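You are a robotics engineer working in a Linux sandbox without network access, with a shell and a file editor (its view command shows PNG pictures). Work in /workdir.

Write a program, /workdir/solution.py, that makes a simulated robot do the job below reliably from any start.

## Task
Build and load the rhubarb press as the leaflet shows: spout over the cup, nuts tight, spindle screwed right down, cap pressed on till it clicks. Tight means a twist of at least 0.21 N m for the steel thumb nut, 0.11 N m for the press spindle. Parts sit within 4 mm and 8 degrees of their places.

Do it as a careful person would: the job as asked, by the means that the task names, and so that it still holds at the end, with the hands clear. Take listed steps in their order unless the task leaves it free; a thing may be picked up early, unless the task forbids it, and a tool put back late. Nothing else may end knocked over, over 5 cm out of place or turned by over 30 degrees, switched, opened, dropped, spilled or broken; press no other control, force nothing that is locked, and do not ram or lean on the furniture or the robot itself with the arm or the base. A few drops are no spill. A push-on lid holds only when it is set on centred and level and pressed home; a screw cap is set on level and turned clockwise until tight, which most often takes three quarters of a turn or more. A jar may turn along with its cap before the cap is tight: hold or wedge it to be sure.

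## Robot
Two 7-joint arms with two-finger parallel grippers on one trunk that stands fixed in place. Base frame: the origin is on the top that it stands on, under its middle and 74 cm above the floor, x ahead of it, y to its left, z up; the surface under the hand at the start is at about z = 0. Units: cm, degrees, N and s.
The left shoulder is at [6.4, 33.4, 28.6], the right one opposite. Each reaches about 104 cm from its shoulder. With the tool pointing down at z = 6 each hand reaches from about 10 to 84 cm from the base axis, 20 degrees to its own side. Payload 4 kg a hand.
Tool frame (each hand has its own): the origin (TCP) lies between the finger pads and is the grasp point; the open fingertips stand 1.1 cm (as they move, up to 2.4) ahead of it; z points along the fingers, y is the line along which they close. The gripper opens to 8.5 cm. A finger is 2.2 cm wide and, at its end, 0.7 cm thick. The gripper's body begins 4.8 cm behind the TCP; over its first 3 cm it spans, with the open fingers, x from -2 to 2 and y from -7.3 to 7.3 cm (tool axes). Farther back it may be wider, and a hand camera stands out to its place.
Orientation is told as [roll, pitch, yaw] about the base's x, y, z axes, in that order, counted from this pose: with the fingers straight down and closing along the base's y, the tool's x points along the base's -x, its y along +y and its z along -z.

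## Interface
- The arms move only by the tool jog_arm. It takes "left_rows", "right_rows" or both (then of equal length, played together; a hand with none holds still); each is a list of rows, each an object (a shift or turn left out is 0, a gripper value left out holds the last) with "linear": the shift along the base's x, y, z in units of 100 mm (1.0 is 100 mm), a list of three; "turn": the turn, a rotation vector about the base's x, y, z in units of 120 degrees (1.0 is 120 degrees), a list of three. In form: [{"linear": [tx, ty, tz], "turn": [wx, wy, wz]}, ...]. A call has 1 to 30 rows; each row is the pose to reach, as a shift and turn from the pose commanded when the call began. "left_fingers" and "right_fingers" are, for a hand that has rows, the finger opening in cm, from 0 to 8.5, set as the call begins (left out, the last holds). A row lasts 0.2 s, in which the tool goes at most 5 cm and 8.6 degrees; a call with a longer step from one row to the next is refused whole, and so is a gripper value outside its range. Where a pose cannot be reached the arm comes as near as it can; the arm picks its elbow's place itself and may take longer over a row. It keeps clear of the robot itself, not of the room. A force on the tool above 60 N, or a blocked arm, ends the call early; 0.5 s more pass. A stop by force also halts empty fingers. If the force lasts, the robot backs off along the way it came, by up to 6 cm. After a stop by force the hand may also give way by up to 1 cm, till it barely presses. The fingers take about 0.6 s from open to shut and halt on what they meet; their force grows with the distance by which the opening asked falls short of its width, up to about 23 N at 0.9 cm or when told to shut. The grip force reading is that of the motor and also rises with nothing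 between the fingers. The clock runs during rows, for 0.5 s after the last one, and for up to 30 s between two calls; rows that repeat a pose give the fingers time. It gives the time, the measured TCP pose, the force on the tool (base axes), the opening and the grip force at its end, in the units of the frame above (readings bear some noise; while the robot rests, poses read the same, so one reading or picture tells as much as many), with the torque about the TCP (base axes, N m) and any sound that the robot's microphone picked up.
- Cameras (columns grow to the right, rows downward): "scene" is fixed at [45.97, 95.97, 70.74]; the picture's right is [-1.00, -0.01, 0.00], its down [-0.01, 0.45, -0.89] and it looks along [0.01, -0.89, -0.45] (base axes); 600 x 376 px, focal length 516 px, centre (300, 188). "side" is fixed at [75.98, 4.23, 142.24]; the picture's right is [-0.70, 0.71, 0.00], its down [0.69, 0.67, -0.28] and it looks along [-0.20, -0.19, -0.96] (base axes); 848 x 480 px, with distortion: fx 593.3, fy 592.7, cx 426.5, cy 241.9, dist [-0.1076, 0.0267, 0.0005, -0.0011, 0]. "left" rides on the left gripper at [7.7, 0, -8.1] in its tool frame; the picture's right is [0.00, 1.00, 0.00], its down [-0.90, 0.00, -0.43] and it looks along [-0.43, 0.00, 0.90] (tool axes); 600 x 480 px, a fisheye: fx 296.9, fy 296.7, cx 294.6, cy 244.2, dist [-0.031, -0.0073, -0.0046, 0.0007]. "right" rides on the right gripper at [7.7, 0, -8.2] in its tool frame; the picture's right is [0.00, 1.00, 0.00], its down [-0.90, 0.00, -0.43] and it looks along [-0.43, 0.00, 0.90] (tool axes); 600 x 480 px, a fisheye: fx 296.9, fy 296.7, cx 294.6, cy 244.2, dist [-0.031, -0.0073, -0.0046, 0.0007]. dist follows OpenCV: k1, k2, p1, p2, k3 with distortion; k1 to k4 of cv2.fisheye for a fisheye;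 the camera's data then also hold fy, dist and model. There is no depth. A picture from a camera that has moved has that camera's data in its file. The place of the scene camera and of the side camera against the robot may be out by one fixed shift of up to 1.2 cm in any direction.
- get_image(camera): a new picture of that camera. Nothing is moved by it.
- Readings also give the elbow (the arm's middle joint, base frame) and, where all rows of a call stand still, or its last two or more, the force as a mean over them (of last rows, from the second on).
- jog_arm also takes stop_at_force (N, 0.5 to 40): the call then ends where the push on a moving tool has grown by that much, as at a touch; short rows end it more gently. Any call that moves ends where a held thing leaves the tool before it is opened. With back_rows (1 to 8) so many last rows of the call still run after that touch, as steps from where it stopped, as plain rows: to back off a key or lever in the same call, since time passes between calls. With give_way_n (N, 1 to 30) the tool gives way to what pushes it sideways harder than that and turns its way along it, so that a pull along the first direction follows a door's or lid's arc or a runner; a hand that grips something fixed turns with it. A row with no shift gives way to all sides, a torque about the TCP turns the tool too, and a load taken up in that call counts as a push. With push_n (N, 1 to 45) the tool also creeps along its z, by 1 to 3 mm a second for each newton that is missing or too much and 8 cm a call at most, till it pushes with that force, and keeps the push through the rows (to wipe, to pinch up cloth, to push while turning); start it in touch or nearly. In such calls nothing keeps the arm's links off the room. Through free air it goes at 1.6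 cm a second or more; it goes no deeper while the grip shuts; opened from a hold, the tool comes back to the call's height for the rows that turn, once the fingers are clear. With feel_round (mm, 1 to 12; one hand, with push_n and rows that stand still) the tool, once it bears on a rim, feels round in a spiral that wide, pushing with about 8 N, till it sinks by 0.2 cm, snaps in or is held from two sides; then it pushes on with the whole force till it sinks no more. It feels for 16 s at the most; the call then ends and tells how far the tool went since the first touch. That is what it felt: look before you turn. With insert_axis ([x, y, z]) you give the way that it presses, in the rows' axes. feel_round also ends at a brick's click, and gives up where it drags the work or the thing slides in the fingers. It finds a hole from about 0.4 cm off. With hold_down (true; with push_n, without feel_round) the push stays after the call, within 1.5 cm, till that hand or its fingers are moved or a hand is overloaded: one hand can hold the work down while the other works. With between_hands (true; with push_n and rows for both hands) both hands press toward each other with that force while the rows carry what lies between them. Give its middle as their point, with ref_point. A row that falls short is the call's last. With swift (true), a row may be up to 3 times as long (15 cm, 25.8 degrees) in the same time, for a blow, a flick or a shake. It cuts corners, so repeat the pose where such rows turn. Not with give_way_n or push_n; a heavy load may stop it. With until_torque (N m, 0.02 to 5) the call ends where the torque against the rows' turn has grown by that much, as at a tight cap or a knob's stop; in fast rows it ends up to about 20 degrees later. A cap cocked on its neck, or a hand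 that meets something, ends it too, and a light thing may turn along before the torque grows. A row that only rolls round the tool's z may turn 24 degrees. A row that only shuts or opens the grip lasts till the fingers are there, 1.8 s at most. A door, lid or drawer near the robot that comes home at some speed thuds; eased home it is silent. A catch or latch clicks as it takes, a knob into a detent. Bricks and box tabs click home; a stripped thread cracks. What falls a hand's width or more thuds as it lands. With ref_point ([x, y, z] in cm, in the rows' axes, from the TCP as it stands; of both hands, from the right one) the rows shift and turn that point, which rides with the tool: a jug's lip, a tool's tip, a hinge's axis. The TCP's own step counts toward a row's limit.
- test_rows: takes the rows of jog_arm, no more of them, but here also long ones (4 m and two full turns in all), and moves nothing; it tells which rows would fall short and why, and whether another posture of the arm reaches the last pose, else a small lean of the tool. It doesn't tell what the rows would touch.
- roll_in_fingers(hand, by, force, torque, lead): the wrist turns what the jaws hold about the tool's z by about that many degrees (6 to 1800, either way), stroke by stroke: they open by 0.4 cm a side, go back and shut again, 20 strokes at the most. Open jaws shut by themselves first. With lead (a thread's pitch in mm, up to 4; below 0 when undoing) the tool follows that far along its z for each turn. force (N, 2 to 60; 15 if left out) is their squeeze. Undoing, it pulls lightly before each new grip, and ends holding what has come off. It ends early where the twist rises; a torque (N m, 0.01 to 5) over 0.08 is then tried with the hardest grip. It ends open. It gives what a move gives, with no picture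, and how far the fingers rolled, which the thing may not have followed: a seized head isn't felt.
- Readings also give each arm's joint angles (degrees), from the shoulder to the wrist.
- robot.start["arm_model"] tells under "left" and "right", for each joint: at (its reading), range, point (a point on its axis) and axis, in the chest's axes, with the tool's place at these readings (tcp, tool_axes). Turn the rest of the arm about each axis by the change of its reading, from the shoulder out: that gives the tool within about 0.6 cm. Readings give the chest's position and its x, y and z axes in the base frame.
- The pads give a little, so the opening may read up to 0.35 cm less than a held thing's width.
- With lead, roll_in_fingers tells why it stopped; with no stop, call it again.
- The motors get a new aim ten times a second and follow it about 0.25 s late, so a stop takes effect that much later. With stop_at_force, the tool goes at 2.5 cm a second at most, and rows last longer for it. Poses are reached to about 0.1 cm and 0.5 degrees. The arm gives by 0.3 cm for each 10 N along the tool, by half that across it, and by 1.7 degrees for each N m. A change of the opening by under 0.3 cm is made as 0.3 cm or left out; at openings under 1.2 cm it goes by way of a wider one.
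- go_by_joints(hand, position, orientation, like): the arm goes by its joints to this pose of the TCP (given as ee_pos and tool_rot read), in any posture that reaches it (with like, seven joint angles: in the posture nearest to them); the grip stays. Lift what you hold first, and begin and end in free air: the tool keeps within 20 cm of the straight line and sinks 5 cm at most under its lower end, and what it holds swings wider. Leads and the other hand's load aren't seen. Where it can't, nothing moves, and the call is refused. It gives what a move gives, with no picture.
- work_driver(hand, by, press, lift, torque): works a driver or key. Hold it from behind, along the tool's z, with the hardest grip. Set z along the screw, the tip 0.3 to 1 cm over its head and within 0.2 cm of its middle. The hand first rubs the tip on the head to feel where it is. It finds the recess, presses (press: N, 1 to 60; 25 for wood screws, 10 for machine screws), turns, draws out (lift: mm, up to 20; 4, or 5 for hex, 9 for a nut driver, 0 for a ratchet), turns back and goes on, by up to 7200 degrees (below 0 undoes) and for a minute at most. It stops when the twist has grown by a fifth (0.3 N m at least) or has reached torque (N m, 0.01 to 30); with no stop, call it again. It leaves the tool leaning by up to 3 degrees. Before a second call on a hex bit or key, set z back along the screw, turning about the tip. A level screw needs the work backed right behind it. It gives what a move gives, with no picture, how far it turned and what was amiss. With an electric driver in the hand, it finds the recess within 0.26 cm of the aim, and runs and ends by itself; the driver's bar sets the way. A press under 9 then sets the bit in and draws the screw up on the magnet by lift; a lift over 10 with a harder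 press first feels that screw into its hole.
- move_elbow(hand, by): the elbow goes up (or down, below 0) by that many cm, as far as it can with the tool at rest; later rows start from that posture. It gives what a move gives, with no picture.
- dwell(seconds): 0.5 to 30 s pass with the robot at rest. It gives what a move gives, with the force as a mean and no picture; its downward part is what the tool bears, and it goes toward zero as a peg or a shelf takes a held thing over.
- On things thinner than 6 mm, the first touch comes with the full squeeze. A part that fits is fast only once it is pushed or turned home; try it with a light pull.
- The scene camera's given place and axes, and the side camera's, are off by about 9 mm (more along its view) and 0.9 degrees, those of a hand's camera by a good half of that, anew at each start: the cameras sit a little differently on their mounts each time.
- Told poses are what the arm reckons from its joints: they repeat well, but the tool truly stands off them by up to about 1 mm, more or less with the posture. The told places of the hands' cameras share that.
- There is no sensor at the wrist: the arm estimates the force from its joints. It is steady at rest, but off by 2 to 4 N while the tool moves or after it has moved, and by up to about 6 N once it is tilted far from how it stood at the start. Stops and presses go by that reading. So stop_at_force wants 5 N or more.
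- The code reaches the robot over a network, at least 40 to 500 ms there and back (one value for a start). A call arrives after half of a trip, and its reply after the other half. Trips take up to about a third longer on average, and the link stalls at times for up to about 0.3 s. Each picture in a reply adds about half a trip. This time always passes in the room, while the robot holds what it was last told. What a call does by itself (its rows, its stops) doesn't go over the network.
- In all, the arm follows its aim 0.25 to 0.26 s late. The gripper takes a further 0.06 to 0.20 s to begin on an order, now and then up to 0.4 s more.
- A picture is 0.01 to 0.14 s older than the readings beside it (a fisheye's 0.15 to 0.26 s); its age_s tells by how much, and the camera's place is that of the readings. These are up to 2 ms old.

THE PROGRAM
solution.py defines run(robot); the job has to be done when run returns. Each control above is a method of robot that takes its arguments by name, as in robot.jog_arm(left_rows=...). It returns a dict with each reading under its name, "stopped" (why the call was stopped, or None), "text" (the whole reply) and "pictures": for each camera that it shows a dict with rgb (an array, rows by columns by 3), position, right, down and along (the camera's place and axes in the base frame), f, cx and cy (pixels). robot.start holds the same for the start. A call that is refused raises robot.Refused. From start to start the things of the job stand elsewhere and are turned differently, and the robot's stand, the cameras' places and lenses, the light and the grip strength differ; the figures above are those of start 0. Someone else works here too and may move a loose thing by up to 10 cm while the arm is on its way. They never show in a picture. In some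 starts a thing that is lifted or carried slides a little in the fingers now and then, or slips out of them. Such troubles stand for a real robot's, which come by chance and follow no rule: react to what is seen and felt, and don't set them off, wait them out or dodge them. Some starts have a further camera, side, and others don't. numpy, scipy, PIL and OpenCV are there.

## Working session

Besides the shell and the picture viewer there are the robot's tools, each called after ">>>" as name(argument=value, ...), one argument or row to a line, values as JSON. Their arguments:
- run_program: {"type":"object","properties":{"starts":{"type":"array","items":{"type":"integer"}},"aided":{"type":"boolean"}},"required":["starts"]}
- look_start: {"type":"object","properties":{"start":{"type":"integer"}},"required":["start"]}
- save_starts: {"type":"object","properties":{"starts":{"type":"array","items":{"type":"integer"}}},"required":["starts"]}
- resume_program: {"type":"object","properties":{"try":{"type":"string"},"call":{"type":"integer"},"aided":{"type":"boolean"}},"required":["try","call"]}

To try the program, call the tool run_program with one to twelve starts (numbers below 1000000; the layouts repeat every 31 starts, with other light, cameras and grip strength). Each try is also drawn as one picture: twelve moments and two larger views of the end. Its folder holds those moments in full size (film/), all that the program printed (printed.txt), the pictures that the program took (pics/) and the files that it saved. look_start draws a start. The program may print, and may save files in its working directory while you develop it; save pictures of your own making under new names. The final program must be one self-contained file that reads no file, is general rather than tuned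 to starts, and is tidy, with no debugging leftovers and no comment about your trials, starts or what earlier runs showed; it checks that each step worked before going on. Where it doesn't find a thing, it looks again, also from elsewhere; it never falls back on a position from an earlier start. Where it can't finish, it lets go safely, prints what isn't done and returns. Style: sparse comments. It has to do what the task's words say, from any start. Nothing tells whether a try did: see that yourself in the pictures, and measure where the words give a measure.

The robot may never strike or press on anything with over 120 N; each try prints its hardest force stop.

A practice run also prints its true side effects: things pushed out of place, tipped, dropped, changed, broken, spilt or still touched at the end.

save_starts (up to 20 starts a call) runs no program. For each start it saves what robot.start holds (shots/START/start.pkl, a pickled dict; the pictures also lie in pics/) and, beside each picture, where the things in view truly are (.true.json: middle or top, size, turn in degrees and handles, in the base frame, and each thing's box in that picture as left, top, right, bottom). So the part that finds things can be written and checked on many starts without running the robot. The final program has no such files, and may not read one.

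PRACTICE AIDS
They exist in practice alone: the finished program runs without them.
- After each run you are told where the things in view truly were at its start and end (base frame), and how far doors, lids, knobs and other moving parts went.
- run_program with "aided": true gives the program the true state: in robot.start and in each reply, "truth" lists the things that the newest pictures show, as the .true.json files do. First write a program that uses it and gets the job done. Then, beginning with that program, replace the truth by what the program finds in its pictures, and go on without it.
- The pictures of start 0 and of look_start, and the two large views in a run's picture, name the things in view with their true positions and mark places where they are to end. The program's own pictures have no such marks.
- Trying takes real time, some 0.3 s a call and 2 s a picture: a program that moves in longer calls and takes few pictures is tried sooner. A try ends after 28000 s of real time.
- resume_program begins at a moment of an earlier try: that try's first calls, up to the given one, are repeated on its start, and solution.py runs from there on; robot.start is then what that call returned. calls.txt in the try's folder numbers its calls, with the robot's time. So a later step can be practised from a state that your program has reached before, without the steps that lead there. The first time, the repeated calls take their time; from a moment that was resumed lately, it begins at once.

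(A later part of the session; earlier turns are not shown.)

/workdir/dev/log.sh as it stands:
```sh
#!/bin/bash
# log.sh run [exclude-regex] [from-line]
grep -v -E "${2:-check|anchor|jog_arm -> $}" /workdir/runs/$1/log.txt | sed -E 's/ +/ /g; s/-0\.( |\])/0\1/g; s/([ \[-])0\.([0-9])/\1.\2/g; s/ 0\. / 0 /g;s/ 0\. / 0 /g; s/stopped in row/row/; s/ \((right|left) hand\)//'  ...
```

```bash
cd /workdir; cat src/k_move.py
```

```text
# ---------------------------------------------------------------- taking and setting down

@dataclasses.dataclass
class Place:
    """Where a thing is to rest, on the base or on the bench, and how it is to be brought there."""

    rest: object
    turns: object
    on_base: bool = True
    rise: float = HOVER  # heights that it is carried in at, aimed from and let go from
    near: float = 1.5
    drop: float = 0.0
    plumb: float = 90  # greatest pitch of the grip
    roll: float = 0  # room that the wrist needs
    host: object = None  # the part that it goes on or into, with so much play, keyed to it or not
    play: float = 0.0
    keyed: bool = False
    rings: int = 1  # of taps that seek the way in
    leeway: float = 0.27  # how far off it may end, sideways and in height
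    slack: float = 0.4

    def poses(self, world):
        """Poses to let go at."""
        pose = raised(world.poses["base"] @ self.rest if self.on_base else self.rest, self.drop)
        return np.array([frame(pose[:3, 3], rot("z", turn) @ pose[:3, :3]) for turn in self.turns])


def tumbled(name, pose):
    """Whether a thing has to be set upright before it is fitted."""
    return kind_of(name) in TILTS and name != "spindle" and lean_of(pose) > 30


def next_tilt(kind, tilt):
    """The tilt that a fallen thing is given next on its way to upright."""
    return max(tilt - 100, *(lower for lower in TILTS[kind] if lower < tilt - 20))


class Mover(Scout):
    """Picks things up and brings them to their places."""

    def __init__(self, robot):
        super().__init__(robot)
        self.setbacks, self.random = 0, np.random.default_rng(0)

    def varied(self, cost):
        """Costs, the more shuffled the more often a step has gone wrong."""
        return cost + 12 * max(self.setbacks - 1, 0) * self.random.random(cost.shape)

    def rate(self, hand, name, hold, poses, place):
        """Grips for a thing, and for each of its poses and each grip a posture and the cost of going on to a place."""
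        if tumbled(name, poses[0]) or tumbled(name, place.rest):
            choice = righting_grips(hold, lean_of(poses[0]), lean_of(place.rest))
        elif name == "spindle" and on_its_side(poses[0]):
            choice = lying_grips(hold)
        else:
            choice = standing_grips(kind_of(name), hold, place.plumb)
        grips, prices = map(np.array, zip(*choice))
        q, cost = rate_grips(hand, name, poses, grips, HOVER, (hold.width, hold.wide))
        if np.isfinite(cost).any():
            cost += rate_grips(hand, name, place.poses(self.world), grips, place.rise, (hold.width, hold.parting))[1].min(0)
        return grips, q, cost + prices

    def rate_places(self, place):
        """For each way in which the load may lie at a place, a posture over it and its cost."""
        hand = self.hand
        rated = rate_grips(hand, hand.load, place.poses(self.world), inv(hand.seat)[None], place.rise, (hand.hold.width, hand.hold.parting), 0.35)
        return [v[:, 0] for v in rated]

    def plan(self, name, hold, place):
        """The best way to take a thing that lets it be set at a place, as (cost, posture, its pose, grip), or None."""
        hand, pose = self.hand, self.world.poses[name]
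        poses = turned(pose, [0] if on_its_side(pose) and kind_of(name) in TILTS else hold.turns)
        grips, q, cost = self.rate(hand, name, hold, poses, place)
        cost = self.varied(cost + 0.08 * np.abs(q - hand.joints).max(2))
        best = zip(*np.unravel_index(np.argsort(cost, axis=None), cost.shape))
        return next(hand.reachable([(cost[i, j], q[i, j], poses[i], grips[j]) for i, j in best if np.isfinite(cost[i, j])], hold.wide), None)

    def take(self, name, hold, way, chances=0):
        """Grips a thing and lifts it, for so many tries at fitting it."""
        world, hand = self.world, self.hand
        _, q, world.poses[name], grip = way
        hand.fingers(hold.wide)
        if not hand.travel(q, raised(world.poses[name] @ grip, HOVER)):
            raise Trouble(f"no way leads to the {name}")
        self.review(name, hand.look())
        tool = world.poses[name] @ grip
        hand.shift(raised(tool, HOVER))
        if hand.slide(tool, stop_at_force=9):
            raise Trouble(f"the fingers met something on the way down to the {name}")
        hand.fingers(0)
        note("gripped", name, hand.gap, hand.force)
        if not hold.width - min(0.6 * hold.width, 0.4) < hand.gap < hold.width + 0.6:
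            hand.fingers(hold.wide)
            raise Trouble(f"the fingers got no proper hold of the {name}")
        hand.load, hand.hold, hand.held, hand.lifted_to, hand.chances = name, hold, hand.gap, q, chances
        hand.seat = inv(hand.pose) @ world.poses.pop(name)
        self.see_load(hand.look(), resting=True)
        above = hand.aim[2, 3] + HOVER
        if kind_of(name) in TILTS:
            self.leave_edge()
        hand.slide(raised(hand.aim, above - hand.aim[2, 3]))
        hand.lifted_to = hand.joints

    def leave_edge(self):
        """Draws a load that could roll off the bench away from the edge, as far as there is room, while it is still low."""
        world, hand = self.world, self.hand
        balls, low, here = hand.balls(), raised(hand.aim, 1.5), middle_of(hand.load, hand.aim @ hand.seat)
        shifts = np.vstack([ring(r, 0, 18) for r in (4, 7, 10, 13)])
        gains = np.minimum(depth_within(world.edges, here + shifts), 18) - depth_within(world.edges, here) - 0.2 * np.linalg.norm(shifts, axis=1)
        for shift in shifts[np.argsort(-gains)[:np.sum(gains > 2)]]:
            path = np.array([shifted(low, t * shift) for t in np.linspace(0, 1, 14)] + [shifted(low, shift + UP * dz) for dz in (2, 4, 6)])
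            room = world.clearance(carry(path, balls[:, :3]), balls[:, 3], sunk=9)
            if room.min() > np.clip(room[0] - 0.1, 0.3, 1.5) and room[13:].min() > 3:
                q, reached = hand.arm.refine(np.tile(hand.joints, (len(path), 1)), path)
                if reached.all() and hand.arm.slack(q).min() > 0.6 and link_clearance(hand.arm, world, q, balls).min() > 1.5:
                    note("inland", hand.load, depth_within(world.edges, here), depth_within(world.edges, here + shift))
                    hand.jog(path[:14])
                    return

    def review(self, name, view):
        """Makes sure that a thing, and those around it, still stand where they were."""
        world = self.world
        before = dict(world.poses)
        around = [other for other, pose in before.items() if other not in (name, "leaflet", *world.built) and apart(pose, view.tool) < 16]
        doubtful = [] if self.check(name, [view], 0.4) else [name]
        doubtful += [other for other in around if self.check(other, [view], 0.3) is False]
        aim, moved = self.hand.aim, False
        self.doubts.update(doubtful)
        for other in doubtful:
            self.search(other, before[other], [view])
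            if apart(world.poses[other], before[other]) > 0.8:
                self.doubts[other], moved = 0, True
        if moved or name in doubtful or self.hand.aim is not aim:
            raise Trouble("not where they were: " + ", ".join(doubtful))

    def see_load(self, view, resting=False):
        """Whether the held thing is seen, and so how it sits in the fingers; once lifted, it may have slid down in them."""
        hand, seat = self.hand, self.hand.seat
        if hand.load == "spindle" and not resting and lean_of(view.tool @ seat) < 30:
            return self.see_spindle(view)
        eye, hidden = inv(view.pose) @ view.tool, functools.partial(self.world.hidden, skip=[hand.load])
        fall = frame(UP * (tip_lead(view.gap) - 0.7), rot("y", math.degrees(math.atan2(-view.tool[2, 0], -view.tool[2, 2]))))

        def fit(spread, guess=None):
            sight = Sight(view, SHAPES[kind_of(hand.load)], lambda x: eye @ fall @ twist(x) @ inv(fall) @ seat, hidden)
            return Fit([sight], spread, (5, 3, 2, 1.5), guess)

        def likeliest(spread, across, down, pivots):
            fits = [fit(spread, [x, 0, z, 0, pivot, 0]) for x in across for z in down for pivot in pivots]
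            return max(fits, key=lambda f: f.support - 0.04 * np.linalg.norm(f.x[:3]) - 0.2 * abs(f.x[4]))

        if resting:
            best = likeliest([0.2, 0.1, 0.03, 0.003, 0.003, 0.02 * (len(LOOKS[kind_of(hand.load)][0]) > 1)], (0, -0.15, 0.15, -0.3, 0.3), [0], [0])
            note("seat", hand.load, best.support, best.x, dev=(view, best))
        else:
            overlap = tip_lead(view.gap) - apply(seat, SHAPES[kind_of(hand.load)].cloud)[:, 2].min()
            best = likeliest([0.02, 0.05, 0.3, 0.004, 0.005, 0.004], [0], np.arange(-0.5, np.clip(overlap, 1, 3), 0.25), [0])
            free = likeliest([0.3, 0.05, 0.3, 0.01, 0.05, 0.01], (0, -0.3, 0.3), (best.x[2],), (0, -0.12, 0.12, -0.27, 0.27))
            note("load", hand.load, best.support, best.x[2], free.support, free.support > 1.3 * best.support and free.x, dev=(view, best))
            best = free if free.support > 1.3 * best.support else best
        if best.support > 0.25:
            hand.seat = fall @ twist(best.x) @ inv(fall) @ seat
        return best.support > 0.25

    def see_spindle(self, view):
        """Likewise for the upright spindle, which is often seen end on; there its brass collar and its square tell the most."""
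        hand, brass, hidden = self.hand, view.toned("brass"), functools.partial(self.world.hidden, skip=["spindle"])
        hub = frame(apply(hand.seat, 4.8 * UP), rot("y", math.degrees(math.atan2(-view.tool[2, 0], -view.tool[2, 2]))))
        eye, rest = inv(view.pose) @ view.tool, inv(hub) @ hand.seat

        def seat(x):
            return hub @ twist(x) @ rest @ flat(0, 0, 0, math.degrees(x[6]))

        def likeliest(shown, spread, guesses, reaches=(5, 3, 2, 1.5)):
            fits = [Fit([Sight(v, SHAPES[s], lambda x: eye @ seat(x), hidden) for v, s in shown], spread, reaches, x) for x in guesses]
            return max(fits, key=lambda f: f.support - 0.06 * np.linalg.norm(f.x[:3]) - 0.3 * np.linalg.norm(f.x[3:5]))

        shown, rolls = [(brass, "collar"), (view, "spindle"), (brass, "square"), (view, "square")], np.radians(range(0, 90, 18))
        best = likeliest(shown, [0.05, 0.05, 0.12, 0.025, 0.025, 0, 9], [[0, 0, z, 0, 0, 0, roll] for z in (0, 0.3, 0.6, 1) for roll in rolls])
        rough = likeliest(shown[:2], [1, 0.1, 0.15, 0, 0, 0, 0], [[x, 0, z, 0, 0, 0, 0] for x in np.linspace(-1.6, 1.6, 9) for z in (0, 0.5)], (10, 6, 3, 2))
        free = likeliest(shown, [1, 0.1, 0.15, 0.04, 0.06, 0, 9], [[*rough.x[:4], pivot, 0, roll] for pivot in (0, -0.15, 0.15) for roll in rolls])
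        note("load", hand.load, best.support, best.x[2], free.support, free.support > 1.3 * best.support and free.x[:6], best.x[:6], dev=(view, best))
        best = free if free.support > 1.3 * best.support else best
        if best.support > 0.2:
            hand.seat = seat(best.x)
        return best.support > 0.2

    def see_base(self, view):
        """Pose of the base as this very posture of the arm reckons it."""
        world = self.world
        pose = world.poses["base"]
        sight = Sight(view, SHAPES["base"], lambda x: inv(view.pose) @ pose @ twist(x), functools.partial(world.hidden, skip=["base"]))
        fit = Fit([sight], [0.5, 0.5, 0.03, 0.0005, 0.0005, 0.05], (8, 5, 3, 2, 1.5))
        note("anchor", fit.support, sight.share, fit.x, dev=(view, fit))
        if sight.share < 0.12:
            return pose
        if fit.support < 0.4:
            self.astray["base"] = pose
            raise Trouble("the base is not where it was")
        seen = pose @ twist(fit.x)
        world.put("base", flat(*seen[:2, 3], 0, yaw_of(seen)))
        return seen

    def bring(self, place):
        """Holds the load just over its place; gives the pose that it is to be let go at."""
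        world, hand, name = self.world, self.hand, self.hand.load
        poses, grip = place.poses(world), inv(hand.seat)
        q, cost = self.rate_places(place)
        cost = self.varied(cost + 0.08 * np.abs(q - hand.joints).max(1) + hand.arm.cramped(q, place.roll))
        i = next((i for i in np.argsort(cost)[:8] if np.isfinite(cost[i]) and hand.travel(q[i], raised(poses[i] @ grip, place.rise))), None)
        if i is None:
            raise Trouble(f"no way leads to the {name}'s place")
        if not place.on_base:
            self.see_load(hand.look())
            return poses[i]
        relative = inv(world.poses["base"]) @ poses[i]

        def sighted():
            view = hand.look()
            if not self.see_load(view):
                raise Trouble(f"the {name} is not seen in the fingers")
            return view

        pose = self.see_base(sighted()) @ relative
        over = raised(pose @ inv(hand.seat), place.near)
        hand.shift(raised(over, hand.aim[2, 3] - over[2, 3]))
        if over[2, 3] < hand.aim[2, 3] - 4 and hand.slide(raised(over, 3)) or hand.slide(over, stop_at_force=10):
            raise Trouble(f"the {name} met something on its way down")
        sighted()
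        hand.shift(raised(pose @ inv(hand.seat), place.near))
        return pose

    def height(self, pose):
        return (self.hand.pose @ self.hand.seat)[2, 3] - pose[2, 3]

    def lower(self, pose):
        """Lowers the load till it bears on something; tells how high over the pose it then is."""
        hand, above = self.hand, self.height(pose)
        if above <= 0.8 or not hand.slide(raised(hand.aim, 0.6 - above), 0.25, stop_at_force=8):
            hand.slide(raised(hand.aim, -min(above, 0.6) - 0.45), 0.1, stop_at_force=5)
        note("lowered", self.height(pose), hand.force)
        return self.height(pose)

    def settle(self, pose, place):
        """Brings the load home from just over its place; where it stands up, taps round about."""
        hand, over = self.hand, self.hand.aim
        for offset in np.vstack([ring(0.2 * k, 0, max(6 * k, 1)) for k in range(place.rings + 1)]):
            if offset.any():
                hand.slide(raised(hand.aim, over[2, 3] - hand.aim[2, 3]), 0.5)
                hand.shift(shifted(over, offset))
            if self.lower(pose) < place.slack:
                break
            hand.press(8)
            for wiggle in (6, -12) if place.keyed else ():
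                if self.height(pose) > place.slack:
                    hand.turn_about(pose[:3, 3], wiggle, 5)
            if self.lower(pose) < place.slack:
                break
        if abs(self.height(pose)) > place.slack:
            raise Trouble(f"the {hand.load} ends {self.height(pose):+.1f} cm off its height")

    def release(self, pose, rise=HOVER):
        """Lets the load go, to rest at a pose, and draws back."""
        hand, name = self.hand, self.hand.load
        hand.load = None
        hand.fingers(hand.hold.parting)
        self.world.poses[name] = pose
        hand.slide(raised(hand.aim, rise))

    def set_down(self, place):
        hand = self.hand
        pose = self.bring(place)
        if not place.on_base:
            self.lower(raised(pose, -place.drop))
        elif place.drop:  # the fingers don't fit into the basket: they stop just over its rim
            tips = apply(hand.aim, finger_shape(round(hand.gap, 2)).cloud)[:, 2].min()
            if hand.slide(raised(hand.aim, RIM_Z + 0.25 - tips), 0.25, stop_at_force=6):
                raise Trouble(f"the {hand.load} met the basket")
        else:
            self.settle(pose, place)
            if hand.load == "spindle" and not (self.see_load(hand.look()) and lean_of(hand.pose @ hand.seat) < 12):
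                raise Trouble("the spindle has turned in the fingers")
        self.release(raised(pose, -place.drop))

    def free_spots(self, name, near):
        """Free spots of the bench within easy reach, the best first."""
        world, reach = self.world, SHAPES[kind_of(name)].reach
        spots = world.free[:, :3]
        room = np.minimum(world.free[:, 3], world.clearance(spots[:, None] + 0.7 * UP, np.zeros(1), sunk=99, most=16))
        cost = 4 * np.maximum(reach + 5 - room, 0) + 0.05 * distances(spots, [near])[:, 0] + 0.5 * np.maximum(25 - spots[:, 0], 0)
        for hand in (self.main, self.hand):
            cost += np.maximum(np.abs(distances(spots, [hand.arm.shoulder])[:, 0] - 48) - 12, 0)
        cost = np.where(room < reach + 1, np.inf, self.varied(4 * cost))
        while np.isfinite(cost.min(initial=np.inf)):
            spot = spots[cost.argmin()]
            cost[distances(spots, [spot])[:, 0] < 8] = np.inf
            yield spot

    def stages(self, name, place=None):
        """Places on the bench, from which the main hand can take a thing on to a place if one is given.

        A fallen thing is to lie there one tilt nearer to upright, or failing that as it does now."""
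        world, kind = self.world, kind_of(name)
        at = self.hand.pose @ self.hand.seat if self.hand.load else world.poses[name]
        tilts = [min(TILTS.get(kind, [0]), key=lambda tilt: abs(tilt - lean_of(at)))]
        if tumbled(name, at) and not self.hand.load:
            tilts.insert(0, next_tilt(kind, lean_of(at)))
        for tilt in tilts:
            rest = LYING if kind == "spindle" else resting(kind, tilt)
            for spot in itertools.islice(self.free_spots(name, at[:3, 3]), 8):
                stage = Place(flat(*spot) @ rest, ROUND, on_base=False)
                if place is not None:
                    hold, goal = HOLDS[kind], place
                    if tumbled(name, rest):
                        hold, goal = holds_for(name, rest)[-1], Place(flat(*spot) @ resting(kind, next_tilt(kind, tilt)), ROUND, on_base=False)
                    onward = self.rate(self.main, name, hold, stage.poses(world), goal)[2].min(1)
                    stage.turns = np.array(ROUND)[onward < min(onward.min() + 20, 200)]
                if len(stage.turns):
                    yield stage

    def put_aside(self, onward=None):
        """Sets the load down on a free place of the bench."""
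        name = self.hand.load
        for drop, place in ((0, onward), (0.6, onward), (0.6, None), (1.5, None)):
            for stage in self.stages(name, place):
                stage.drop = drop
                if np.isfinite(self.rate_places(stage)[1]).any():
                    return self.set_down(stage)
        self.put_back()

    def put_back(self):
        """Lowers the load till it bears on something, where it was lifted if a way leads there, and lets go."""
        hand = self.hand
        hand.travel(hand.lifted_to)
        hand.slide(raised(hand.aim, -lowest(hand.load, hand.aim @ hand.seat) - 0.3), 0.25, stop_at_force=6)
        self.release(hand.pose @ hand.seat)

    def restage(self, hand, name, onward=None):
        """Whether a hand could move a thing to a free place of the bench."""
        world = self.world
        self.use(hand)
        if not hand.calibrated:
            self.calibrate(self.look_round(world.poses["base"][:3, 3], 3) or [hand.look()])
        pose = world.poses[name]
        for stage in self.stages(name, onward):
            ways = [(hold, self.plan(name, hold, stage)) for hold in holds_for(name, pose)]
            hold, way = min(ways, key=lambda pair: pair[1][0] if pair[1] else np.inf)
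            if way:
                note("stage", hand.side, name, hold.height, stage.rest[:2, 3], way[0], lean_of(way[2] @ way[3] @ frame(axes=DOWN)), lean_of(pose), lean_of(stage.rest))
                self.take(name, hold, way)
                self.set_down(stage)
                if tumbled(name, pose):
                    self.search(name, world.poses[name])
                return True
        return False

    def drag(self, hand, name):
        """Whether the shut fingertips of a hand could draw a hemmed-in thing into the open."""
        world, pose, balls = self.world, self.world.poses[name], hand_balls(0.0)
        cloud, middle, shifts = apply(pose, SHAPES[kind_of(name)].cloud), middle_of(name, pose), ring(6, 0, 18)
        room = np.array([world.clearance(cloud + t * shifts[:, None], np.zeros(len(cloud)), [name], sunk=9) for t in np.linspace(0, 1, 7)])
        good = (room.min(0) > min(room[0, 0], 0.3) - 0.15) & (room[-1] > room[0] + 1) & (depth_within(world.edges, middle + shifts) > 8)
        if not good.any():
            return False
        shift, above = shifts[np.argmax(np.where(good, room.sum(0), -np.inf))], cloud[:, 2].max() - middle[2]
        ways = list(itertools.product(ROUND, (0, 15, 30, 45)))
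        tools = np.array([tool_frame(middle, *way) @ flat(0, 0, -tip_lead(0.0)) for way in ways])
        steps = np.vstack([np.linspace(0 * UP, end, 7) for end in (shift, UP * (above + HOVER))])
        room = np.min([world.clearance(carry(tools, balls[:, :3]) + step, balls[:, 3], [name], sunk=9) for step in steps], 0)
        self.use(hand)
        hand.fingers(0.0)
        cost = np.array(ways)[:, 1] - 15 * room + sum(hand.postures(np.array([shifted(T, t * shift) for T in tools]), balls)[1] for t in (0, 1))
        i = hand.visit([raised(tool, above + HOVER) for tool in tools], np.where(room > 0.1, cost, np.inf))
        if i is None:
            return False
        note("drag", hand.side, name, ways[i], shift)
        if not hand.slide(raised(tools[i], above + 1.2), stop_at_force=9):
            hand.slide(tools[i], 0.15, stop_at_force=5)
            hand.slide(shifted(hand.aim, shift), 0.3, push_n=5, insert_axis=[0, 0, -1])
        hand.slide(raised(hand.aim, above + HOVER))
        self.search(name, shifted(pose, shift))
        return True

    def fetch(self, name, place):
        """Gets a thing into the main hand so that it can go to its place, by way of the bench if need be."""
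        world, hold = self.world, HOLDS[kind_of(name)]
        held = self.hand.load
        if held is not None:
            self.put_aside(place if held == name else None)
            self.search(held, world.poses[held])
        hands = sorted(self.hands, key=lambda hand: hand is not self.main)
        for _ in range(5):
            self.use(self.main)
            way = None if tumbled(name, world.poses[name]) else self.plan(name, hold, place)
            note("ways", name, way and (round(way[0]), round(lean_of(way[2] @ way[3] @ frame(axes=DOWN)))))
            if way:
                return self.take(name, hold, way, 1 if name == "spindle" else 2)
            loose = [other for other in world.poses if kind_of(other) in HOLDS and other not in (name, *world.built)]
            rim = footprint(name, world.poses[name])[:, 0]
            gaps = {other: distances(rim, apply(world.poses[other], SHAPES[kind_of(other)].cloud)).min() for other in loose}
            moves = [(name, place)] + [(other, None) for other in sorted(loose, key=gaps.get) if gaps[other] < 8]
            if not any(self.restage(hand, *move) for move in moves for hand in hands) and not any(self.drag(hand, name) for hand in hands):
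                break
        self.astray[name] = world.poses[name]
        raise Trouble(f"no hand can get hold of the {name}")
```

```bash
cd /workdir; dev/log.sh 064_start156 | sed -n 43,95p
```

```text
[145|p32] ways basket (39, 45)
[152|p33] gripped basket .99 [-.3 .4 -.9]
[154|p34]#19 seat basket .31 [-.16 .03 -.03 -.09 .06 .53]
[155|p34] refused go_by_joints it found no way there; n [ -7. 66. -4. 43. 42. 36. 126.] [-33. 21. -3. 108. 103. -28. 110.] [ 64. -50. 29.]
[156|p34] refused go_by_joints it found no way there; n [-20. 44. -4. 75. 73. 4. 117.] [-38. 11. -3. 121. 115. -40. 107.] [ 52. -42. 27.]
[160|p35]#20 load basket .52 -.58 .52 False
[165|p36]#22 load basket .61 -.44 .72 False
[167|p36] jog_arm -> row 10: force
[167|p36] lowered 1.10 [ 0 0 -1.1]
[169|p36] jog_arm -> row 2: force
[169|p36] lowered 1.09 [-1.6 -.1 .3]
[172|p36] jog_arm -> row 10: force
[172|p36] lowered 1.07 [-.5 1. -.1]
[174|p36] jog_arm -> row 2: force
[174|p36] lowered 1.07 [-.7 1.1 -.9]
[177|p36] jog_arm -> row 10: force
[177|p36] lowered 1.11 [ 0 .2 -.5]
[179|p36] jog_arm -> row 2: force
[179|p36] lowered 1.11 [-1. .6 -1.1]
[182|p36] jog_arm -> row 10: force
[182|p36] lowered 1.10 [-.6 .6 .7]
[184|p36] jog_arm -> row 2: force
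[184|p36] lowered 1.08 [-1.4 .2 .9]
[187|p36] jog_arm -> row 10: force
[187|p36] lowered 1.11 [-1.5 1.6 .4]
[189|p36] jog_arm -> row 2: force
[189|p36] lowered 1.10 [-1.7 1.1 -.4]
[192|p36] jog_arm -> row 10: force
[192|p36] lowered 1.11 [-.4 1. -.1]
[194|p36] jog_arm -> row 2: force
[194|p36] lowered 1.10 [-1.4 .5 -.3]
[197|p36] jog_arm -> row 10: force
[197|p36] lowered 1.12 [.1 .6 .1]
[199|p36] jog_arm -> row 3: force
[199|p36] lowered 1.11 [ .5 0 -.6]
[199|p36] TROUBLE basket the basket ends +1.1 cm off its height
[200|p36] TROUBLE basket no way leads to the basket's place
[202|p36] refused go_by_joints it found no way there; n [-36. 11. -1. 121. 114. -42. 107.] [-11. 60. -4. 52. 51. 27. 123.] [ 91. -57. 19.]
[203|p36] refused go_by_joints it found no way there; n [-24. 34. -3. 88. 87. -9. 112.] [ -7. 66. -4. 43. 42. 36. 126.] [ 92. -53. 13.]
[207|p36] jog_arm -> row 4: force
[212|p37] search basket 1 [-.62 .19]
[215|p38] rests basket .78 [24] free .79 25 .40 -.03 [ 94.62 -49.7 2.9 ]
[215|p38] ways basket (41, 45)
[222|p39] gripped basket .99 [-.9 .5 .4]
[224|p40]#23 seat basket .35 [-.23 -.02 0 -.01 0 1.37]
[229|p41]#24 load basket .35 -.10 .42 False
[234|p42]#26 load basket .39 -.08 .47 False
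[237|p42] jog_arm -> row 7: force
[237|p42] lowered .21 [-.7 1.5 .6]
[243|p43]#28 inspect basket .78 .97 [ .06 -.02] -5.65
[243|p43] MARK basket 345 s
[243|p43] ways bag1 (3, 0)
[250|p44] gripped bag1 5.39 [-.2 -.1 -.1]
```

```bash
cd /workdir; dev/release.sh; python3 dev/lint.py; cat src/a_geom.py src/b_arm.py src/c_view.py src/e_fit.py
```

```text
2258 solution.py
default never given plan_path margin
default never given __init__ half
default never given __init__ power
default never given __init__ bend
default never given blots most
default never given reachable most
long lines 1 157
"""Builds and loads the rhubarb press, in the leaflet's order. Lengths are in cm."""
import collections
import contextlib
import copy
import dataclasses
import functools
import itertools
import math

import cv2
import numpy as np
from scipy import ndimage
from scipy.spatial import ConvexHull
from scipy.spatial.transform import Rotation

# ---------------------------------------------------------------- frames

DOWN = np.diag([-1.0, 1.0, -1.0])
UP = np.array([0.0, 0.0, 1.0])


def unit(v):
    v = np.asarray(v, float)
    return v / np.maximum(np.linalg.norm(v, axis=-1, keepdims=True), 1e-12)


def wrap(angle):
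    return (angle + 180) % 360 - 180


def heading(v):
    return math.degrees(math.atan2(v[1], v[0]))


def rot(axis, degrees):
    return Rotation.from_rotvec(np.eye(3)["xyz".index(axis)] * degrees, degrees=True).as_matrix()


def frame(place=(0, 0, 0), axes=np.eye(3)):
    T = np.eye(4)
    T[:3, :3], T[:3, 3] = axes, place
    return T


def flat(x, y, z=0.0, yaw=0.0):
    return frame((x, y, z), rot("z", yaw))


def twist(v):
    """Frame from a shift and a rotation vector in radians."""
    return frame(v[:3], Rotation.from_rotvec(v[3:6]).as_matrix())


def inv(T):
    return frame(-T[:3, :3].T @ T[:3, 3], T[:3, :3].T)


def apply(T, points):
    return np.asarray(points, float) @ T[:3, :3].T + T[:3, 3]


def shifted(T, by):
    return frame(T[:3, 3] + by, T[:3, :3])


def raised(T, dz):
    return shifted(T, UP * dz)


def yaw_of(T):
    return heading(T[:3, 0])


def lean_of(T):
    return math.degrees(math.acos(np.clip(T[2, 2], -1, 1)))


def turn_between(A, B):
    return Rotation.from_matrix(B[:3, :3] @ A[:3, :3].T).as_rotvec(degrees=True)


def apart(A, B):
    return float(np.linalg.norm(A[:2, 3] - B[:2, 3]))


def distances(points, others):
    return np.linalg.norm(np.asarray(points)[:, None, :2] - np.asarray(others)[None, :, :2], axis=2)


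def between(A, B, t):
    R = Rotation.from_rotvec(turn_between(A, B) * t, degrees=True).as_matrix()
    return frame(A[:3, 3] + t * (B[:3, 3] - A[:3, 3]), R @ A[:3, :3])


def tool_frame(place, yaw, pitch=0.0):
    """Tool pose whose camera looks toward yaw; a pitch below 0 swings the fingers that way too."""
    return frame(place, rot("z", yaw) @ rot("y", pitch) @ DOWN)


def reading_frame(reply, side):
    R = Rotation.from_euler("xyz", reply[side + "_tool_rot"], degrees=True).as_matrix()
    return frame(reply[side + "_ee_pos"], R @ DOWN)


# ---------------------------------------------------------------- arm model

class Arm:
    """Kinematics of one arm, for many postures at a time."""

    def __init__(self, start, side):
        model = start["arm_model"][side]
        chest = frame(start["chest position"], np.array(start["chest axes"]).T)
        self.at = np.array(model["at"])
        self.low, self.high = np.array(model["range"]).T
        self.low[1] = -20  # the elbow stays near the shoulder till the walls are known
        self.points = apply(chest, model["point"])
        self.axes = unit(np.array(model["axis"]) @ chest[:3, :3].T)
        self.tool = chest @ frame(model["tcp"], Rotation.from_matrix(np.array(model["tool_axes"]).T).as_matrix())
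        self.cross = np.array([np.cross(np.eye(3), a) for a in self.axes])
        tool, points, axes = (v[0] for v in self.chain(np.zeros((1, 7))))
        self.sign = np.sign([axes[i, 1 if i % 2 else 2] for i in range(7)])
        self.straight = tool[:3, :3]
        self.shoulder = np.array([*points[0, :2], points[1, 2]])
        self.upper, self.fore = points[3, 2] - points[1, 2], points[5, 2] - points[3, 2]
        self.wrist = tool[2, 3] - points[5, 2]

    def chain(self, q):
        """Tool frames, and the points and axes of the joints."""
        a = np.radians(np.atleast_2d(q) - self.at)
        n = len(a)
        R, t = np.tile(np.eye(3), (n, 1, 1)), np.zeros((n, 3))
        points, axes = np.empty((n, 7, 3)), np.empty((n, 7, 3))
        for i, K in enumerate(self.cross):
            points[:, i], axes[:, i] = R @ self.points[i] + t, R @ self.axes[i]
            R = R @ (np.eye(3) + np.sin(a[:, i, None, None]) * K + (1 - np.cos(a[:, i, None, None])) * (K @ K))
            t = points[:, i] - R @ self.points[i]
        T = np.tile(np.eye(4), (n, 1, 1))
        T[:, :3, :3], T[:, :3, 3] = R, t
        return T @ self.tool, points, axes

    def refine(self, q, goals, free=np.ones(7), rounds=8):
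        """Postures near q that reach the goals, and which of them do."""
        q = np.array(q, float)
        for _ in range(rounds + 1):
            T, points, axes = self.chain(q)
            turn = Rotation.from_matrix(goals[:, :3, :3] @ T[:, :3, :3].transpose(0, 2, 1)).as_rotvec()
            error = np.hstack([goals[:, :3, 3] - T[:, :3, 3], 30 * turn])
            miss = np.linalg.norm(error, axis=1)
            if miss.max() < 0.02:
                break
            J = np.concatenate([np.cross(axes, T[:, None, :3, 3] - points), 30 * axes], 2) * free[:, None]
            step = J @ np.linalg.solve(J.transpose(0, 2, 1) @ J + 0.3 * np.eye(6), error[..., None])
            q += np.clip(np.degrees(step[..., 0]), -20, 20)
        return q, miss < 0.1

    def solve(self, goals, swivel=0.0):
        """Elbow-up postures with the third joint at swivel, and how far they keep from their limits."""
        goals = np.asarray(goals).reshape(-1, 4, 4)
        w = goals[:, :3, 3] - self.wrist * goals[:, :3, 2] - self.shoulder
        bend = np.arccos(np.clip(((w ** 2).sum(1) - self.upper ** 2 - self.fore ** 2) / (2 * self.upper * self.fore), -1, 1))
        s = math.radians(swivel)
        a, b, c = self.fore * np.sin(bend) * math.cos(s), self.fore * np.sin(bend) * math.sin(s), self.upper + self.fore * np.cos(bend)
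        lift = np.arccos(np.clip(w[:, 2] / np.hypot(a, c), -1, 1)) - np.arctan2(a, c)
        swing = np.arctan2(w[:, 1], w[:, 0]) - np.arctan2(b, a * np.cos(lift) + c * np.sin(lift))
        forearm = Rotation.from_euler("ZYZ", np.c_[swing, lift, np.full(len(w), s)]) * Rotation.from_euler("Y", bend[:, None])
        M = forearm.as_matrix().transpose(0, 2, 1) @ goals[:, :3, :3] @ self.straight.T
        roll = np.arctan2(M[:, 1, 2], M[:, 0, 2])
        roll = np.where(np.abs(roll) > math.pi / 2, roll - np.copysign(math.pi, roll), roll)
        M = Rotation.from_euler("Z", -roll[:, None]).as_matrix() @ M
        q = np.degrees(np.c_[swing, lift, np.full(len(w), s), bend, roll,
                             np.arctan2(M[:, 0, 2], M[:, 2, 2]), np.arctan2(M[:, 1, 0], M[:, 1, 1])]) * self.sign
        q, ok = self.refine(q, goals, np.array([1, 1, 0, 1, 1, 1, 1.0]))
        q = wrap(q)
        return q, np.where(ok, self.slack(q), -1.0)

    def cramped(self, q, roll):
        """By how much the wrist lacks the room to roll so far either way."""
        return np.maximum(roll - np.minimum(q[..., 6] - self.low[6], self.high[6] - q[..., 6]), 0)

    def slack(self, q):
        """Least room to a joint limit or to a straight wrist, where jogs go astray, as a share of the room wanted."""
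        wanted = np.array([10, 8, 10, 2.5, 10, 4, 12.0])
        room = np.minimum(q - self.low, self.high - q)
        room[..., 3] = np.minimum(self.high[3] - q[..., 3], (q[..., 3] - 12) / 4)
        room[..., 5] = np.minimum(room[..., 5], (np.abs(q[..., 5]) - 4) / 4)
        return (room / wanted).min(-1)


# ---------------------------------------------------------------- pictures

TONES = {
    "bench": ((-0.1, 0.04), (-0.12, 0.07), (-9, 9)),
    "thing": ((0.11, 9), (-9, 9), (-9, 9)),
    "red": ((0.8, 9), (-0.1, 0.45), (-9, -0.2)),
    "pink": ((0.4, 1.1), (0.15, 0.5), (-0.6, 0.6)),
    "brass": ((0.2, 0.7), (-9, -0.35), (-1.2, 9)),
    "grey": ((0.11, 0.26), (0.09, 0.4), (-0.6, 9)),
    "pale": ((0.11, 0.26), (0.09, 0.3), (0.15, 9)),
    "black": ((0.11, 0.3), (0.09, 0.4), (-9, -0.55)),
    "walnut": ((0.28, 0.65), (-0.15, 0.2), (-1.6, -0.3)),
    "pine": ((0.22, 0.5), (-0.35, 0.05), (-0.4, 0.7)),
}


def likeness(tones, name):
    low, high = np.float32(TONES[name]).T
    off = np.maximum(np.maximum(low - tones, tones - high), 0) / np.float32([0.06 + 0.25 * max(low[0], 0), 0.1, 0.4])
    return np.maximum(1 - off @ np.ones(3, np.float32), 0)


class View:
    """One picture with its camera; tool, gap and load are those of the hand that carries it."""

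    def __init__(self, picture, mount=np.eye(4), tool=None, gap=None, load=()):
        self.rgb = np.ascontiguousarray(picture["rgb"][..., :3], np.float32)
        axes = Rotation.from_matrix(np.c_[picture["right"], picture["down"], picture["along"]]).as_matrix()
        self.told = frame(picture["position"], axes)
        self.pose = self.told @ mount
        self.f = np.array([picture["f"], picture.get("fy", picture["f"])])
        self.centre = np.array([picture["cx"], picture["cy"]]) - 0.5
        self.dist = np.array(picture.get("dist", np.zeros(5)))
        self.fisheye = picture.get("model") == "fisheye"
        self.tool, self.gap, self.load = tool, gap, dict(load)
        self.size = np.array(self.rgb.shape[1::-1])
        self.level = float(np.median(np.linalg.norm(self.rgb[60:-120:8, 120:-120:8], axis=2)))
        self.light = (self.rgb / self.level) ** 2

    def lens(self, c):
        """Pixels of points given in the camera's frame; far outside the picture where not seen."""
        r, k = np.hypot(c[..., 0], c[..., 1]) + 1e-9, self.dist
        angle = np.arctan2(r, c[..., 2])
        if self.fisheye:
            s = angle ** 2
            xy = c[..., :2] * (angle * (1 + s * (k[0] + s * (k[1] + s * (k[2] + s * k[3])))) / r)[..., None]
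        else:
            xy = c[..., :2] / np.maximum(c[..., 2:], 1e-6)
            s = (xy ** 2).sum(-1, keepdims=True)
            xy = xy * (1 + s * (k[0] + s * k[1]))
        return np.where((angle < (1.05 if self.fisheye else 0.85))[..., None], xy * self.f + self.centre, -1e4)

    def project(self, points):
        return self.lens(apply(inv(self.pose), points))

    def inside(self, pixels, border=2):
        within = (pixels >= border) & (pixels <= self.size - 1 - border)
        return within[..., 0] & within[..., 1]

    @staticmethod
    def sample(pixels, image):
        pixels = np.asarray(pixels, np.float32)
        grid = pixels.reshape(len(pixels), -1, 2)
        values = cv2.remap(image, grid, None, cv2.INTER_LINEAR, borderMode=cv2.BORDER_REPLICATE)
        return values.reshape(pixels.shape[:-1] + image.shape[2:])

    def toned(self, tone):
        """This view with nothing but the patches of one tone in it."""
        view = copy.copy(self)
        view.light = np.dstack([0.2 + 0.3 * likeness(self.tones, tone)] * 3)
        return view

    def soft(self):
        return cv2.GaussianBlur(self.rgb, (0, 0), np.clip(30 / self.pose[2, 3], 0.7, 2))

    def tones(self):
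        """Log of red over green, of blue over green and of brightness, each against the bench."""
        log = np.log(self.soft + 3)
        tones = np.dstack([log[..., 0] - log[..., 1], log[..., 2] - log[..., 1], log[..., 1]])
        green = tones[(tones[..., 0] < -0.04) & (tones[..., 1] < -0.04) & (tones[..., 2] > 3.3)][::7, :2]
        bench = np.median(green, 0) if len(green) else np.array([-0.2, -0.3])
        for reach in (0.12, 0.08, 0.06):
            near = np.linalg.norm(green - bench, axis=1) < reach
            bench = green[near].mean(0) if near.any() else bench
        tones[..., :2] -= bench
        bare = (np.linalg.norm(tones[..., :2], axis=2) < 0.06).astype(np.float32)
        light = [sum(w * cv2.blur(v, (n, n)) for w, n in ((1, 81), (0.02, 601))) for v in (bare * tones[..., 2], bare)]
        tones[..., 2] -= light[0] / (light[1] + 1e-9)
        return tones
# ---------------------------------------------------------------- fitting shapes to pictures

def find_edges(view, pixels, normals, reach):
    """Offsets along the normals to the likeliest edges, and the contrast there."""
    steps = np.arange(-math.ceil(reach) - 2, math.ceil(reach) + 2.1, 0.5)
    grid = pixels[:, None] + steps[:, None] * normals[:, None]
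    along = normals[:, None, ::-1] * [1, -1]
    profile = sum(view.sample(grid + k * along, view.light) for k in (-1, 0, 1)) / 3
    slope = 2 * np.linalg.norm(ndimage.gaussian_filter1d(profile, 1.2, axis=1, order=1), axis=2)
    slope /= np.linalg.norm(profile, axis=2).mean(1, keepdims=True) ** 0.75 + 0.05
    peaks = (slope >= np.roll(slope, 1, 1)) & (slope > np.roll(slope, -1, 1)) & (np.abs(steps) <= reach)
    merit = np.where(peaks, np.sqrt(slope) * np.exp(-(steps / reach) ** 2), 0)
    rows, best = np.arange(len(pixels)), np.clip(merit.argmax(1), 1, len(steps) - 2)
    a, b, c = (slope[rows, best + k] for k in (-1, 0, 1))
    return steps[best] + np.clip(0.25 * (a - c) / np.minimum(a - 2 * b + c, -1e-9), -0.5, 0.5), np.where(merit.any(1), b, 0)


class Sight:
    """A shape in one picture; where(x) gives its pose in the camera's frame for the unknowns x."""

    def __init__(self, view, shape, where, hidden=None):
        self.view, self.shape, self.where, self.hidden = view, shape, where, hidden

    def pixels(self, x):
        return self.view.lens(apply(self.where(x), self.points))

    def match(self, x, reach):
        T = self.where(x)
        eye = inv(T)[:3, 3]
        edges = self.shape.edges_from(eye)
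        points = apply(T, edges[:, :3])
        seen = self.view.inside(self.view.lens(points), 5) & ~self.shape.hides(eye, edges[:, :3] + 0.06 * unit(eye - edges[:, :3]))
        if self.hidden is not None and seen.any():
            seen[seen] = ~self.hidden(self.view, apply(self.view.pose, points[seen]))
        self.points, self.share = edges[seen, :3], seen.mean()
        self.normals, self.found, self.contrast = np.zeros((0, 2)), np.zeros((0, 2)), np.zeros(0)
        if seen.any():
            pixels = self.pixels(x)
            self.normals = unit(self.view.lens(apply(T, self.points + 0.02 * edges[seen, 3:])) - pixels)[:, ::-1] * [1, -1]
            offsets, self.contrast = find_edges(self.view, pixels, self.normals, reach)
            self.found = pixels + offsets[:, None] * self.normals

    def misses(self, x):
        return ((self.pixels(x) - self.found) * self.normals).sum(1)


class Fit:
    """Moves the unknowns, each within about its spread, till the shapes lie on the pictures' edges."""

    def __init__(self, sights, spread, reaches=(4, 3, 2, 1.5), guess=None, matched=False):
        spread = np.array(spread, float)
        free = np.flatnonzero(spread)
        x = np.zeros(len(spread)) if guess is None else np.array(guess, float)

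        def misses(x):
            return np.concatenate([s.misses(x) for s in sights])

        for reach in reaches:
            for sight in () if matched else sights:
                sight.match(x, reach)
            trust = np.clip(np.concatenate([s.contrast for s in sights]) / 0.03 - 0.6, 0, 1)
            r = misses(x)
            J = np.array([(misses(x + 1e-4 * np.eye(len(x))[i]) - r) / 1e-4 for i in free]).T
            step = np.zeros(len(free))
            for scale in (1.0, 0.6, 0.4, 0.3, 0.25):
                w = trust / (1 + ((r + J @ step) / (scale * reach)) ** 2) ** 2
                H = J.T @ (J * w[:, None]) + np.diag(spread[free] ** -2.0)
                step = -np.linalg.solve(H, J.T @ (w * r) + x[free] / spread[free] ** 2)
            x[free] += step
        self.x, self.sights = x, sights
        hits = trust * np.exp(-(misses(x) / 0.9) ** 2)
        self.support, self.evidence = hits.sum() / (len(hits) + 4), (hits - 0.35).sum()
```

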